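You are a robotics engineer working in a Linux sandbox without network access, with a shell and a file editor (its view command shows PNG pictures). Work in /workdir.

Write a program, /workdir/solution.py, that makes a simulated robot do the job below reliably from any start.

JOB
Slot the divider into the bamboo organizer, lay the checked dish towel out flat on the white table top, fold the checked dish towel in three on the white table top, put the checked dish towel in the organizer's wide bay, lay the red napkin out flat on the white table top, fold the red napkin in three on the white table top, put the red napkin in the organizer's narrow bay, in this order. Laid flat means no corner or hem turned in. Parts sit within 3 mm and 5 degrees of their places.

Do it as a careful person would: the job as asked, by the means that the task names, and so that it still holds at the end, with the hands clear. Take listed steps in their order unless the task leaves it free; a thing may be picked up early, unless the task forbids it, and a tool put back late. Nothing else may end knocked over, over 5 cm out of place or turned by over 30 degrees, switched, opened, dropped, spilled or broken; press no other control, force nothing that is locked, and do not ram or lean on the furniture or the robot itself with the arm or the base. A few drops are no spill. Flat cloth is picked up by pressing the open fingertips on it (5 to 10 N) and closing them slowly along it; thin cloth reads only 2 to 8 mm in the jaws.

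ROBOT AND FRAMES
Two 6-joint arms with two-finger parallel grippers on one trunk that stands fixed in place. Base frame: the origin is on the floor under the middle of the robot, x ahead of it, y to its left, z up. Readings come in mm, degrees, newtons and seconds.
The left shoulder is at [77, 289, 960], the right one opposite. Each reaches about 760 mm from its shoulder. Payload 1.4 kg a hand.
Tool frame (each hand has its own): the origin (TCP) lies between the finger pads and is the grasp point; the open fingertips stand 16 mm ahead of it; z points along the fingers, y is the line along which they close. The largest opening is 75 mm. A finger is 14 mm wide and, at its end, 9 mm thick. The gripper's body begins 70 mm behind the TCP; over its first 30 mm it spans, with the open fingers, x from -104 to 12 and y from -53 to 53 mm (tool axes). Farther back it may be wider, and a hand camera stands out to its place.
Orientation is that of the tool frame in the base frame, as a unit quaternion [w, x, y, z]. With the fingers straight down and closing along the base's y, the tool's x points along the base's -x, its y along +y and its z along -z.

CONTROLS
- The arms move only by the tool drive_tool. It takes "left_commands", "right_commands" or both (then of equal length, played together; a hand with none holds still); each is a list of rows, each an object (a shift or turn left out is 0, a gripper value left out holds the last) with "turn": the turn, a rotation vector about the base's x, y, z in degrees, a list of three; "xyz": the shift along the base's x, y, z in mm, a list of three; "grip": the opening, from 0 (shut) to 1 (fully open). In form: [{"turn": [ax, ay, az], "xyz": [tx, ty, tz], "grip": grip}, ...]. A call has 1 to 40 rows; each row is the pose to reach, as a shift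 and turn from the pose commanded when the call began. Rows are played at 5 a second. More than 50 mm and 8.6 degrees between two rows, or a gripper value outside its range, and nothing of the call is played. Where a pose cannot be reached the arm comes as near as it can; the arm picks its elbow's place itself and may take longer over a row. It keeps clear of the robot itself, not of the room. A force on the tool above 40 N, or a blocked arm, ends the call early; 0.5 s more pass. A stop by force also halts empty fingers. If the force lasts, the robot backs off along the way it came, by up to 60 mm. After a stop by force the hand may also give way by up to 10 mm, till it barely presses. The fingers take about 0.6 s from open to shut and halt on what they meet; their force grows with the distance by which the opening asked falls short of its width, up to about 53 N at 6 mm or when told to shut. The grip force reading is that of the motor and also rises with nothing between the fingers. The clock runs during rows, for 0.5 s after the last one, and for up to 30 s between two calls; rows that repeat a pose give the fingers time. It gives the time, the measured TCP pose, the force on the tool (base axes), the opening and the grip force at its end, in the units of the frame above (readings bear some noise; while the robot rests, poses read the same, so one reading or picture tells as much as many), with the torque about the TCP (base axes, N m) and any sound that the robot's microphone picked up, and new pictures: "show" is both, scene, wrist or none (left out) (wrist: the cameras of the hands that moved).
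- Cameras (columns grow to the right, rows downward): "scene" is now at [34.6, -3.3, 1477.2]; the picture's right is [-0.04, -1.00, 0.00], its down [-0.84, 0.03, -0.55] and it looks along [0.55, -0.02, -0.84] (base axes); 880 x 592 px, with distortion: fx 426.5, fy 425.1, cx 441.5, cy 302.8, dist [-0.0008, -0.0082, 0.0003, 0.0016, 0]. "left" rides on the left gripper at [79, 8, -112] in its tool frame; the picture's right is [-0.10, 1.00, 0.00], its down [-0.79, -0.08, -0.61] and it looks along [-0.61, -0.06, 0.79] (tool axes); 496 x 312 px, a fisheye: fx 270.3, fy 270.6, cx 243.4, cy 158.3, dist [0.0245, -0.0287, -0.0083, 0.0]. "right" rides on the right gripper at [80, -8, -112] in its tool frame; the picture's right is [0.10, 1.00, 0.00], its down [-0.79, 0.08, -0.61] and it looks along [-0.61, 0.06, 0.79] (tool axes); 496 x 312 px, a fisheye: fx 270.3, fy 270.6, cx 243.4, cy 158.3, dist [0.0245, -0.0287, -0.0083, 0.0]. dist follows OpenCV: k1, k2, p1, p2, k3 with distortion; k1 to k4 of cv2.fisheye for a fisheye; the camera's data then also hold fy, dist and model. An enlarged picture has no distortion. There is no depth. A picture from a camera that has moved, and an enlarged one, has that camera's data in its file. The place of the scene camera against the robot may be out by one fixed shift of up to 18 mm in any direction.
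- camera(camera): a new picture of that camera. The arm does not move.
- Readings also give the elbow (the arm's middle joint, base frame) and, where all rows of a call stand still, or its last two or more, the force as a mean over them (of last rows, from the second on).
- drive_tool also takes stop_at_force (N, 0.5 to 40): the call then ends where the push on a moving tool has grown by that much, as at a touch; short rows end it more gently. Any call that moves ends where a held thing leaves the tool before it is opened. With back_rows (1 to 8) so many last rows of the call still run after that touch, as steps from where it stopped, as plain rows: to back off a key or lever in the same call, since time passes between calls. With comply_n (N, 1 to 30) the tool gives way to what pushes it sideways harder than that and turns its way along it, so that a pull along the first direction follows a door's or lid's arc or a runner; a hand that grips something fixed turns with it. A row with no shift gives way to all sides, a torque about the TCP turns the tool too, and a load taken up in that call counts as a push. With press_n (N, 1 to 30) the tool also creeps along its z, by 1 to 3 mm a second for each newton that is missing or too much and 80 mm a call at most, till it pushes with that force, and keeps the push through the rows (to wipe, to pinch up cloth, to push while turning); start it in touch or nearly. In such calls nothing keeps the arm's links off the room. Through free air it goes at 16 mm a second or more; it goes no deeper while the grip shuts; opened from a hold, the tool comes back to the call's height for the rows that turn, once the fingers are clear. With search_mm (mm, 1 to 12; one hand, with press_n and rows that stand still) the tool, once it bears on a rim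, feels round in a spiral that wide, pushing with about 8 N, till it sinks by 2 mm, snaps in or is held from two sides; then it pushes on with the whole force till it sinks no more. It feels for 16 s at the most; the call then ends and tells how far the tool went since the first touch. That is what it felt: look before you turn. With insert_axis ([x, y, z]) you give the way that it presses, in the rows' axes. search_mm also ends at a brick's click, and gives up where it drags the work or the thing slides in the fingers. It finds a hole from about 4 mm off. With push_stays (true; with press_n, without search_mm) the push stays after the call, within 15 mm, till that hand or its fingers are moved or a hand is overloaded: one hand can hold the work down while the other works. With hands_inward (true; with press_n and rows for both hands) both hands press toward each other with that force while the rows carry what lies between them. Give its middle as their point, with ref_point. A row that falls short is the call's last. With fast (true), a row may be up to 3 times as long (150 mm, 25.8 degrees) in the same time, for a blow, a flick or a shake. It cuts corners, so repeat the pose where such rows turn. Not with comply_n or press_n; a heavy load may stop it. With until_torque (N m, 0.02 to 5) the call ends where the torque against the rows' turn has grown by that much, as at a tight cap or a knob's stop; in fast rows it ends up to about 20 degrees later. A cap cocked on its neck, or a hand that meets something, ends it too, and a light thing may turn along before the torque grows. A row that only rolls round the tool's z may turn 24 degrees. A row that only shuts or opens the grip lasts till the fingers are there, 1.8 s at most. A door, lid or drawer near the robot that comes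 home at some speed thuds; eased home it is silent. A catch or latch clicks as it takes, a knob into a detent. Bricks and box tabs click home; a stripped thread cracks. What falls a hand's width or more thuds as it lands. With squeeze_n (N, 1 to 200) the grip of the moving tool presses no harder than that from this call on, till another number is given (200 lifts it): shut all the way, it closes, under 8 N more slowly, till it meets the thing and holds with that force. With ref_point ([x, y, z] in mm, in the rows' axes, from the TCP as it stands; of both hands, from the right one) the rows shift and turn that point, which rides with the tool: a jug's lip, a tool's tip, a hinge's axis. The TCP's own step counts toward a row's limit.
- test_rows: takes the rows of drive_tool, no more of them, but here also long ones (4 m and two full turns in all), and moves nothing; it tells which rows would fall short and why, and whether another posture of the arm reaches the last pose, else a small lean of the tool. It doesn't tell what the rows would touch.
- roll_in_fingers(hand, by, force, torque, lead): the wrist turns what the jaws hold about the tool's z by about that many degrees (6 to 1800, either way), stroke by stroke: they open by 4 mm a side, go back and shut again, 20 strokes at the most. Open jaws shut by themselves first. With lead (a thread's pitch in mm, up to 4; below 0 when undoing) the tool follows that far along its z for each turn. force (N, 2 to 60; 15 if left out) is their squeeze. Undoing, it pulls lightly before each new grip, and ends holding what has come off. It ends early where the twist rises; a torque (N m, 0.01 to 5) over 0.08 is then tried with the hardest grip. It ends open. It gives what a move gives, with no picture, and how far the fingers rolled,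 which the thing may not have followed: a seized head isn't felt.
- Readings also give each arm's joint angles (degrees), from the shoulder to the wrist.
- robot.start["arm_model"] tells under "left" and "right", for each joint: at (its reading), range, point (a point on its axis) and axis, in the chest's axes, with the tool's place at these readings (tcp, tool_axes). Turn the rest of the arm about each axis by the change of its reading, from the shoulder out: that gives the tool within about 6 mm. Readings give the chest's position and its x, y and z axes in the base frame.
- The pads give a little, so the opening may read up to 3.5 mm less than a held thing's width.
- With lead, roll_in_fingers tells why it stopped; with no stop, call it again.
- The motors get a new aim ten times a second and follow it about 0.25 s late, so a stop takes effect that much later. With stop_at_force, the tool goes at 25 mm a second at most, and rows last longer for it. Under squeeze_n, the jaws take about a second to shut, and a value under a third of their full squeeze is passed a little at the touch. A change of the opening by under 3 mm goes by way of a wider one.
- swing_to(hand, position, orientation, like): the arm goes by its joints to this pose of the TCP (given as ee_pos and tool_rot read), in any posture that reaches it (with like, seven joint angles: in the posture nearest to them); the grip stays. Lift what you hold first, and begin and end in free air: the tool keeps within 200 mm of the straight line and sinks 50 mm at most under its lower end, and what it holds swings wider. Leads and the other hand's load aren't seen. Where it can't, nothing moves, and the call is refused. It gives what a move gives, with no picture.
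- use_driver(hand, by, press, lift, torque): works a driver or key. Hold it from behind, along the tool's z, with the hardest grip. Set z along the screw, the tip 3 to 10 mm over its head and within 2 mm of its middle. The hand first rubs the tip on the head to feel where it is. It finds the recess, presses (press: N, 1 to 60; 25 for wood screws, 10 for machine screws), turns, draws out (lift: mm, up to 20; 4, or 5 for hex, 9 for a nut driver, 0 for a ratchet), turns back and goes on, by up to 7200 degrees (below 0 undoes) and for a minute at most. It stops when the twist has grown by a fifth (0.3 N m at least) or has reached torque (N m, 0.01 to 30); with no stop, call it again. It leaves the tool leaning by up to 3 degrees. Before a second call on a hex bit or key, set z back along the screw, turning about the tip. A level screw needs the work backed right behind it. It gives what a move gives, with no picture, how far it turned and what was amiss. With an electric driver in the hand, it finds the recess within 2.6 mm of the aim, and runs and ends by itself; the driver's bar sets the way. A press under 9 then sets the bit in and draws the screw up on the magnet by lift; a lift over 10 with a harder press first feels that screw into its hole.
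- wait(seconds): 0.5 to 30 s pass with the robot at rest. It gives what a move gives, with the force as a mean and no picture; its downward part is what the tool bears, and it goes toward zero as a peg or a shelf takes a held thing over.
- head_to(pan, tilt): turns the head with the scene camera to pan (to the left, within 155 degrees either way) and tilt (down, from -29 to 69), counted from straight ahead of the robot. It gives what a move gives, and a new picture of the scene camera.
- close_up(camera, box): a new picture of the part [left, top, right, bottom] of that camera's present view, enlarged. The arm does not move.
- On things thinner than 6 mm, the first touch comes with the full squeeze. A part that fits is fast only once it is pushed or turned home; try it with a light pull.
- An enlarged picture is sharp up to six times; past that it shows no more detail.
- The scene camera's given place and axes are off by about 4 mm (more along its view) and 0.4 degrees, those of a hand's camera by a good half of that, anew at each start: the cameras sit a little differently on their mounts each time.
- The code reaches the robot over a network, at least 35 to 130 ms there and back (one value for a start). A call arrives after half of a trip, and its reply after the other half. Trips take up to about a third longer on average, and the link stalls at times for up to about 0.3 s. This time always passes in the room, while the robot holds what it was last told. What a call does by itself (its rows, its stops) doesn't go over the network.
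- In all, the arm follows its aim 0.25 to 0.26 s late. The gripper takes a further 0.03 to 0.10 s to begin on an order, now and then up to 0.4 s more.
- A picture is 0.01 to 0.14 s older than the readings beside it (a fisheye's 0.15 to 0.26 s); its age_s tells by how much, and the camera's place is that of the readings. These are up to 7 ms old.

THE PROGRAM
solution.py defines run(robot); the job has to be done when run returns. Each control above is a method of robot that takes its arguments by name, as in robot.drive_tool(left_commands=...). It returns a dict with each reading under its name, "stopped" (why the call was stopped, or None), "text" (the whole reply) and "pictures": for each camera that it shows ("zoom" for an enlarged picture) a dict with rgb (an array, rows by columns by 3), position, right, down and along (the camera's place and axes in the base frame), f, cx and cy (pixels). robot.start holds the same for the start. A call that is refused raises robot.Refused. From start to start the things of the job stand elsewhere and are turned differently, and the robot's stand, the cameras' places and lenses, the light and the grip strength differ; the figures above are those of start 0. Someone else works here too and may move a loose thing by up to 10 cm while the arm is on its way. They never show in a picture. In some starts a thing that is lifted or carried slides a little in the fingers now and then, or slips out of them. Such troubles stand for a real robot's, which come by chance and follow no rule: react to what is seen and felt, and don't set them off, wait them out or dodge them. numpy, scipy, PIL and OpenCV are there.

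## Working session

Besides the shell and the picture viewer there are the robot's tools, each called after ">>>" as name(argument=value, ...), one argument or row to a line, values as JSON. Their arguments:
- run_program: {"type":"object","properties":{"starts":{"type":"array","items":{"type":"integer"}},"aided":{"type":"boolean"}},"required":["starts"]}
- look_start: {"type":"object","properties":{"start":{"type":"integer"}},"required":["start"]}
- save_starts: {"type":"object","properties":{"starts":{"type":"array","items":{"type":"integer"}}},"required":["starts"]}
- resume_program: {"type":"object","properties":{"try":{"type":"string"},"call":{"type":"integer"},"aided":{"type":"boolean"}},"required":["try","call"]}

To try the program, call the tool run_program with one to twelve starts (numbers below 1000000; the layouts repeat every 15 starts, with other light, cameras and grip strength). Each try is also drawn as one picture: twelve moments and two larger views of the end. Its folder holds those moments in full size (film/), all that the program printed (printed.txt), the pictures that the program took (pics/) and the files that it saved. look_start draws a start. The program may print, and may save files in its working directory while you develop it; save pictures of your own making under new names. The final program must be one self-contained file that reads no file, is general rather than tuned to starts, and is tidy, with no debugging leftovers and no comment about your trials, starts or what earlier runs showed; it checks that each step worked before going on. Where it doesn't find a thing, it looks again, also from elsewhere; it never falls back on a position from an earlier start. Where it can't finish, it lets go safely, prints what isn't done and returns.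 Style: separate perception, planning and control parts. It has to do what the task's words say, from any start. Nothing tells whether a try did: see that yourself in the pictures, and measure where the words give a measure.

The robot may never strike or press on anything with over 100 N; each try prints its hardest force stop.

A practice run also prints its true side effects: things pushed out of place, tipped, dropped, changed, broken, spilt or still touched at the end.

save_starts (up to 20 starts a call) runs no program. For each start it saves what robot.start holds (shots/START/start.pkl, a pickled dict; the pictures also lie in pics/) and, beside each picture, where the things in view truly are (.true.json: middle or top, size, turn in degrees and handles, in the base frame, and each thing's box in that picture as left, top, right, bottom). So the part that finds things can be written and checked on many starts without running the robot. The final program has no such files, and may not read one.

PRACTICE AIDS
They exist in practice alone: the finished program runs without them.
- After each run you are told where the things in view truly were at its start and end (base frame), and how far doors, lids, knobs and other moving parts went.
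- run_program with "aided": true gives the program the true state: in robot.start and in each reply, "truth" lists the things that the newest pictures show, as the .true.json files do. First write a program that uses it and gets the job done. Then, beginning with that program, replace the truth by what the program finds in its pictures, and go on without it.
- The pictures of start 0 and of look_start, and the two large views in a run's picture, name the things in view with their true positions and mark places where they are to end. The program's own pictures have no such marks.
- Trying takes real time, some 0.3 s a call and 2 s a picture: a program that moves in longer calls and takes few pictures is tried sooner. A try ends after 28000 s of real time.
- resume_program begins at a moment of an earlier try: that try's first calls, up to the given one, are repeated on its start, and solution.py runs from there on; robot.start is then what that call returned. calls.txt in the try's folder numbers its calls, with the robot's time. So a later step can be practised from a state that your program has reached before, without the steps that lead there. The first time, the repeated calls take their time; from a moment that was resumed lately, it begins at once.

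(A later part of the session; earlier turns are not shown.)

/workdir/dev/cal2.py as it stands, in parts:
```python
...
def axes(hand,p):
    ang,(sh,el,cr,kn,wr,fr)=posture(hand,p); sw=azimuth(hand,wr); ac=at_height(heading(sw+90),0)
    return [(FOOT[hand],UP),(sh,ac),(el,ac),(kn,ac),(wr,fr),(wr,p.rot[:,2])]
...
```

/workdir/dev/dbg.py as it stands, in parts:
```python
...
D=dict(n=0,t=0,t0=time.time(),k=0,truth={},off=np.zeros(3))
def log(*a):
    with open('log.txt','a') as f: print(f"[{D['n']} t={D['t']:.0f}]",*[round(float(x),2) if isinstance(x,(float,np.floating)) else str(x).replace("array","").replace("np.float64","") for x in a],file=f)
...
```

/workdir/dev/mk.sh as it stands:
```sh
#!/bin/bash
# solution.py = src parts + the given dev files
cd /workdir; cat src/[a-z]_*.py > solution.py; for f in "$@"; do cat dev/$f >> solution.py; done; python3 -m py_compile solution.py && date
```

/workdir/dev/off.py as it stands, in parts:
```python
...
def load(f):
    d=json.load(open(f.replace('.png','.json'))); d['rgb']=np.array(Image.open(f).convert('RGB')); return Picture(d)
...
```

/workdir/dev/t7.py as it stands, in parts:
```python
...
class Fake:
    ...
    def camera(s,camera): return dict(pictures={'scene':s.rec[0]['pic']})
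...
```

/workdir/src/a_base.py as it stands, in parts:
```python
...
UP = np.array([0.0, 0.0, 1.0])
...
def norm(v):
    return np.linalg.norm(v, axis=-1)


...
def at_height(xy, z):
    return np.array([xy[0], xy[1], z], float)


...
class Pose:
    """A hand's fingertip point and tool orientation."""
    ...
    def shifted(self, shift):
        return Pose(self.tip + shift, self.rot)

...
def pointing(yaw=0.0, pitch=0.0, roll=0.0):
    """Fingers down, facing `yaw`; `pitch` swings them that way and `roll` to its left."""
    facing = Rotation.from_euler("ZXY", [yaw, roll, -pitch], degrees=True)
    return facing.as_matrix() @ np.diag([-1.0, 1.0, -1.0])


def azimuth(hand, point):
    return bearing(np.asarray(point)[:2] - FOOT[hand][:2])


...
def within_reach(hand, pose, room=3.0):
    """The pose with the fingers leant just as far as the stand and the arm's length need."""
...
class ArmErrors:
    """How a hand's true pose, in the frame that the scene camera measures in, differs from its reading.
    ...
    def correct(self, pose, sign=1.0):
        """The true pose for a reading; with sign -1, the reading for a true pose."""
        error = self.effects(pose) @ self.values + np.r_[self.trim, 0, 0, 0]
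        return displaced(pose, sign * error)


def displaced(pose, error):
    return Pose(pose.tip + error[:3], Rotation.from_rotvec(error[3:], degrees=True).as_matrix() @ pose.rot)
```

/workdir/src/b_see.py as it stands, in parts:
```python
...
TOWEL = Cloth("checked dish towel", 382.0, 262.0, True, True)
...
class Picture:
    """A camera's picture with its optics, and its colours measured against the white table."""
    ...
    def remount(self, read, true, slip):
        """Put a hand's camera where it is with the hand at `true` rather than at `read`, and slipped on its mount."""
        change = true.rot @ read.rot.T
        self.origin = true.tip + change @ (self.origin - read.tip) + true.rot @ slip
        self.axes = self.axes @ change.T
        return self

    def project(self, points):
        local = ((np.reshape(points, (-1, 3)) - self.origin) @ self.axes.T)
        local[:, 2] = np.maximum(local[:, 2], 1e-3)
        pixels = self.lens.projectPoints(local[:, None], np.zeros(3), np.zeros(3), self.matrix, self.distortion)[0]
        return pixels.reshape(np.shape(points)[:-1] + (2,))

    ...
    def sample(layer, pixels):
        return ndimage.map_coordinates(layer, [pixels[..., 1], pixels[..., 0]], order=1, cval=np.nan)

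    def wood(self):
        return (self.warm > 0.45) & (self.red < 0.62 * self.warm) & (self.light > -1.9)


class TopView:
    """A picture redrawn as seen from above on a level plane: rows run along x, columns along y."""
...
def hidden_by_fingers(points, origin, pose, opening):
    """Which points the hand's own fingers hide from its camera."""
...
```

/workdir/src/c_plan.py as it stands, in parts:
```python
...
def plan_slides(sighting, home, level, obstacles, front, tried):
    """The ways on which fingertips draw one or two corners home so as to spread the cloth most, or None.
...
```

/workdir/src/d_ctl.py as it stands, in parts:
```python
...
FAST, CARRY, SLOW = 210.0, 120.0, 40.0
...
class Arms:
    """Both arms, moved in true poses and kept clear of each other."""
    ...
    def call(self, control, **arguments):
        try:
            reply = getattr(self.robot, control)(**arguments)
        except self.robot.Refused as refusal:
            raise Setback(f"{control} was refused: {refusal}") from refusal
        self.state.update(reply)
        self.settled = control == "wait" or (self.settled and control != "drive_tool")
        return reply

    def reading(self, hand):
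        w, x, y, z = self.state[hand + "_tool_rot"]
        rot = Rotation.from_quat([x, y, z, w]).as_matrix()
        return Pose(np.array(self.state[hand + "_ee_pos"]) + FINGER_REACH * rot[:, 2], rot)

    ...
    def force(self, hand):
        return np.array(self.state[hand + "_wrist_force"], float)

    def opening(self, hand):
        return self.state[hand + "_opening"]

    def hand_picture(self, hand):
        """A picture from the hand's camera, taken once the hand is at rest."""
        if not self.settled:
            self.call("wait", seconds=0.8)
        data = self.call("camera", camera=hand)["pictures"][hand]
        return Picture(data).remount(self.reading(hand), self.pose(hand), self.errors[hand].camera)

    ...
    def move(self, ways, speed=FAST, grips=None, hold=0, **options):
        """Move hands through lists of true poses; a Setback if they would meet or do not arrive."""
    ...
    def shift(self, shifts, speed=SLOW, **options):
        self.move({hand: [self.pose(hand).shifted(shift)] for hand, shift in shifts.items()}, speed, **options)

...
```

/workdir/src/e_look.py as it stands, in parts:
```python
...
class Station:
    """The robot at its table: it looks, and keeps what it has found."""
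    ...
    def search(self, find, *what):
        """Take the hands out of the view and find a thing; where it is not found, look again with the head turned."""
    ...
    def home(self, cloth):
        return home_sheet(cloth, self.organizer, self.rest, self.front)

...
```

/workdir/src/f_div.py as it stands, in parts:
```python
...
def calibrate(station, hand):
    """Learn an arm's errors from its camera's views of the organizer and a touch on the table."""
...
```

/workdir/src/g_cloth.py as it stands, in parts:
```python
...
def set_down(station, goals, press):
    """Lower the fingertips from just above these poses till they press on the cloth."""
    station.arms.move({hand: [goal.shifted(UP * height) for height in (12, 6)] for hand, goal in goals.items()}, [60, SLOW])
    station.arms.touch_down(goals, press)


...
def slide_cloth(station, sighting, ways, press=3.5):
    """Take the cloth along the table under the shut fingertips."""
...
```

View /workdir/dev/s.png

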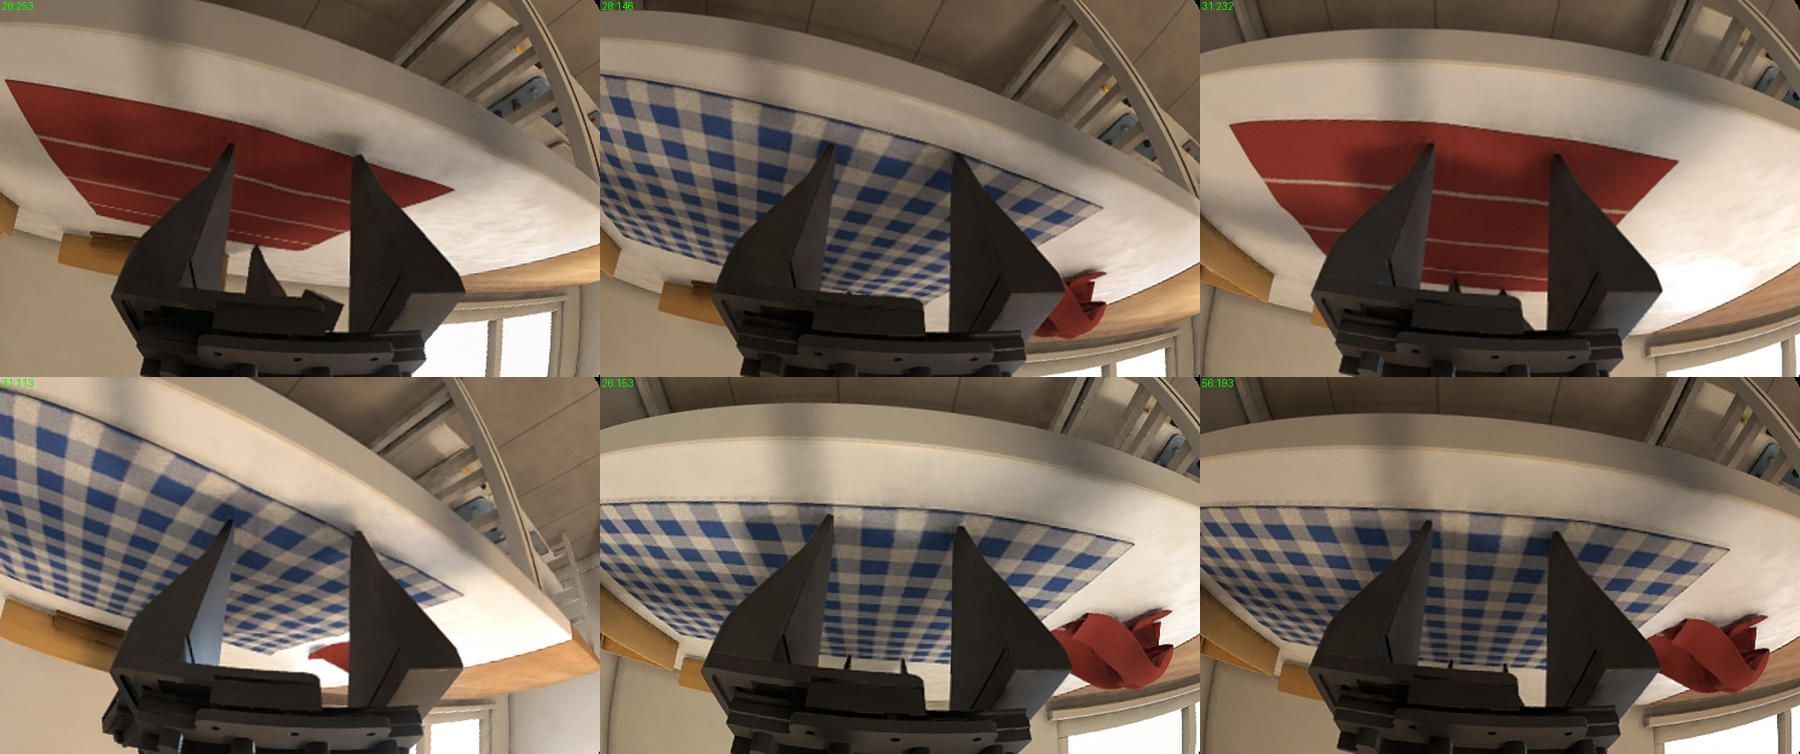

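```bash
cd /workdir && cat > dev/t36.py <<'EOF'
import re,glob,numpy as np,collections
R=collections.defaultdict(list)
for d in sorted(glob.glob('runs/038_start*')):
    s=d.split('start')[1]; goal={}; kind=''
    for l in open(d+'/log.txt'):
        if '] cal ' in l and s in('1','26','28','31','56'): print(s,l[10:].strip()[:110])
        if '] slide ' in l or '] fold {' in l:
            kind='S' if 'slide' in l else 'F'; goal={h:(float(x),float(y)) for h,x,y in re.findall(r"'(\w+)': \(\(?\[ *([-\d.]+) *, *([-\d.]+)",l)}
        if 'keep fold' in l: kind='scoop'; goal={'right':(330,-50)}
        m=re.search(r'match (\w+) \[ *([-\d.]+) +([-\d.]+)\] ([\d.]+) z ([-\d.]+)',l)
        if m and m[1] in goal:
            g=goal[m[1]]; R[m[1],kind,round(g[0]/100)*100,round(g[1]/120)*120].append([float(m[i]) for i in (2,3,5)])
np.set_printoptions(precision=1,suppress=True)
for k in sorted(R):
    a=np.array(R[k])
    if len(a)>2: print(k,len(a),'med',np.median(a,0),'sd',a.std(0))
EOF
python3 dev/t36.py
```

```text
1 cal right [ 0.2  0.1 -2.9  4.3 -0.1 -1.7  2.3 -7.6 -7.4 -4.   2.4  0.7]
1 cal left [-0.7 -0.  -1.1  0.3  1.9 -0.7 -0.9 -5.6 -2.7 -0.   1.6 -2.5]
26 cal right [ 0.5  0.4  0.1  3.7 -1.1 -0.5 17.4  2.7  7.1 -4.1  1.1 -1.1]
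26 cal left [ 0.4  1.3 -0.8  4.  -1.7  0.5 20.   9.2  9.6 -0.6  0.4  0.1]
28 cal right [-0.2  0.1 -3.8  2.1  0.7  3.4 -9.1  8.5  2.5 -4.   1.   0.7]
28 cal left [ 0.2 -0.2 -1.   1.2 -0.3 -0.1  2.3 13.5  5.6  1.4  1.5 -3. ]
31 cal right [  0.3   0.1  -3.9   5.   -0.7  -1.9 -10.    8.4 -12.4  -4.2   0.6   1. ]
31 cal left [ -0.6   0.3  -1.3   0.    1.8  -0.3 -10.6   8.2  -3.7   0.7   1.6  -2.6]
56 cal right [  0.8   0.2  -3.3   7.1  -1.1  -0.4  14.  -11.8   5.2  -2.4   1.8  -0. ]
56 cal left [ 0.6  1.2 -0.5  3.8 -1.8  0.8 18.  -5.2 18.9 -2.   0.7 -0.3]
('left', 'F', 500, 120) 5 med [ 2.  -1.   0.8] sd [2.6 1.6 0.9]
('left', 'F', 600, 120) 7 med [ 0.  2. -0.] sd [2.3 1.3 1.1]
('left', 'S', 300, -120) 9 med [-1.   3.  -3.3] sd [1.4 1.1 0.8]
('left', 'S', 300, 240) 13 med [-5.  2. -1.] sd [3.3 1.8 1.2]
('left', 'S', 400, 240) 30 med [-0.5  2.  -0.6] sd [3.4 2.1 0.7]
('left', 'S', 400, 360) 5 med [ 2.  2. -1.] sd [2.6 1.7 0.4]
('left', 'S', 500, 120) 15 med [-1.  -1.  -1.1] sd [2.1 3.5 1.1]
('left', 'S', 500, 240) 9 med [0.  2.  0.2] sd [2.5 1.6 0.9]
('left', 'S', 600, 240) 5 med [-4.   3.  -0.5] sd [2.3 0.8 1.2]
('right', 'F', 300, 120) 12 med [-2.   6.5 -7. ] sd [1.5 6.7 1.9]
('right', 'S', 300, -120) 14 med [ 0.5  6.5 -1.8] sd [2.4 2.4 0.7]
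('right', 'S', 400, -120) 20 med [ 1.   6.  -2.3] sd [2.1 1.9 0.8]
('right', 'S', 400, 0) 14 med [ 1.   7.5 -4.1] sd [2.  3.1 1.1]
('right', 'S', 500, -120) 7 med [-2.  4. -2.] sd [2.7 2.  1. ]
('right', 'S', 500, 0) 8 med [-1.5  6.  -5.7] sd [2.9 2.9 0.8]
('right', 'S', 600, -120) 16 med [-2.   4.5 -4.9] sd [2.1 1.7 1.8]
('right', 'scoop', 300, 0) 9 med [0.  6.  0.9] sd [2.2 9.1 1.2]
```

>>> save_starts(
  starts=[1,7,26,28,31,37,46,56],
)

```text
shots/1: start.pkl, pics/000_scene.true.json, pics/000_right.true.json, pics/000_left.true.json
shots/7: start.pkl, pics/000_scene.true.json, pics/000_right.true.json, pics/000_left.true.json
shots/26: start.pkl, pics/000_scene.true.json, pics/000_right.true.json, pics/000_left.true.json
shots/28: start.pkl, pics/000_scene.true.json, pics/000_right.true.json, pics/000_left.true.json
shots/31: start.pkl, pics/000_scene.true.json, pics/000_right.true.json, pics/000_left.true.json
shots/37: start.pkl, pics/000_scene.true.json, pics/000_right.true.json, pics/000_left.true.json
shots/46: start.pkl, pics/000_scene.true.json, pics/000_right.true.json, pics/000_left.true.json
shots/56: start.pkl, pics/000_scene.true.json, pics/000_right.true.json, pics/000_left.true.json
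```

```bash
cd /workdir && ls runs/038_start1/pics | head -20 | tr '\n' ' '; cat runs/038_start1/pics/$(ls runs/038_start1/pics | grep right.json | sed -n 2p) | tr -d ' \n'; echo; head -48 runs/038_start1/calls.txt | tr '\n' ';' | sed 's/drive_tool/d/g'; grep -h 'cal right' runs/03[2-7]_*/log.txt | cut -c12-100 | tail -12
```

```text
000_left.json 000_left.png 000_right.json 000_right.png 000_scene.json 000_scene.png 002_scene.json 002_scene.png 003_scene.json 003_scene.png 004_zoom.json 004_zoom.png 005_scene.json 005_scene.png 006_zoom.json 006_zoom.png 009_right.json 009_right.png 013_right.json 013_right.png {"position":[235.0,-337.2,1108.1],"right":[-0.0944,0.9955,-0.0112],"down":[0.6985,0.0743,0.7117],"along":[0.7093,0.0593,-0.7023],"f":270.3,"cx":243.4,"cy":158.3,"fy":270.6,"dist":[0.0245,-0.0287,-0.0083,0.0],"model":"fisheye","age_s":0.193}
1 2.4 s d;2 3.5 s head_to;3 3.6 s camera;4 4.3 s close_up;5 4.6 s camera;6 4.9 s close_up;7 6.9 s d;8 8.3 s wait;9 8.3 s camera;10 10.2 s d;11 11.5 s wait;12 11.6 s camera;13 13.4 s d;14 14.8 s wait;15 14.9 s camera;16 17.5 s d;17 18.9 s wait;18 18.9 s camera;19 24.9 s d;20 26.3 s d;21 27.7 s d;22 29.3 s d;23 32.8 s d;24 32.9 s camera;25 33.2 s close_up;26 36.9 s d;27 38.3 s wait;28 38.3 s camera;29 40.1 s d;30 41.6 s wait;31 41.6 s camera;32 43.3 s d;33 44.6 s wait;34 44.7 s camera;35 46.4 s d;36 47.7 s wait;37 47.8 s camera;38 52.4 s d;39 53.9 s d;40 55.2 s d;41 56.6 s d;42 58.2 s d;43 61.2 s d;44 61.3 s camera;45 61.6 s close_up;46 61.8 s camera;47 62.0 s close_up;48 66.5 s d;al right [ 0.7  0.2 -2.1  1.1 -1.4 -0.6 -4.8 17.7  3.5 -3.5  1.7  0.6]
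al right [ 0.1  0.1 -2.4  3.7 -0.5 -2.1  5.  -4.8 -8.3 -3.7  1.9  1.3]
al right [  0.8   0.1  -2.9   6.6  -1.1  -0.4  12.9 -12.5   6.7  -2.4   2.7   0.2]
al right [-0.1  0.3 -0.4 -0.5 -1.  -1.5  7.1 -0.1 -1.7 -5.4  2.8  0.2]
al right [ 0.1 -0.1 -2.9  4.3 -0.1 -1.9  2.3 -6.5 -8.2 -3.9  1.6  0.6]
al right [ 0.6  0.2  0.2  3.8 -1.  -0.3 17.7  0.6  6.7 -4.   1.8 -0.9]
al right [-0.1  0.2 -3.6  1.9  0.6  3.5 -8.9  8.1  3.9 -4.1  1.2  0.8]
al right [  0.3   0.2  -4.1   5.2  -0.7  -2.  -10.9   8.7 -12.7  -4.5   0.1   1.1]
al right [ 0.3  0.1 -2.3  1.4 -1.2 -0.9 -4.7 19.1  2.2 -3.6  0.9  0.6]
al right [ 0.1  0.  -2.5  3.7 -0.5 -2.1  5.  -4.6 -8.5 -3.8  1.5  1.3]
al right [  0.7   0.2  -2.7   6.4  -1.1  -0.4  13.1 -11.9   7.9  -2.4   2.5   0.1]
al right [-0.1  0.3 -0.4 -0.6 -1.  -1.5  7.   0.6 -1.4 -5.5  2.6  0.2]
```

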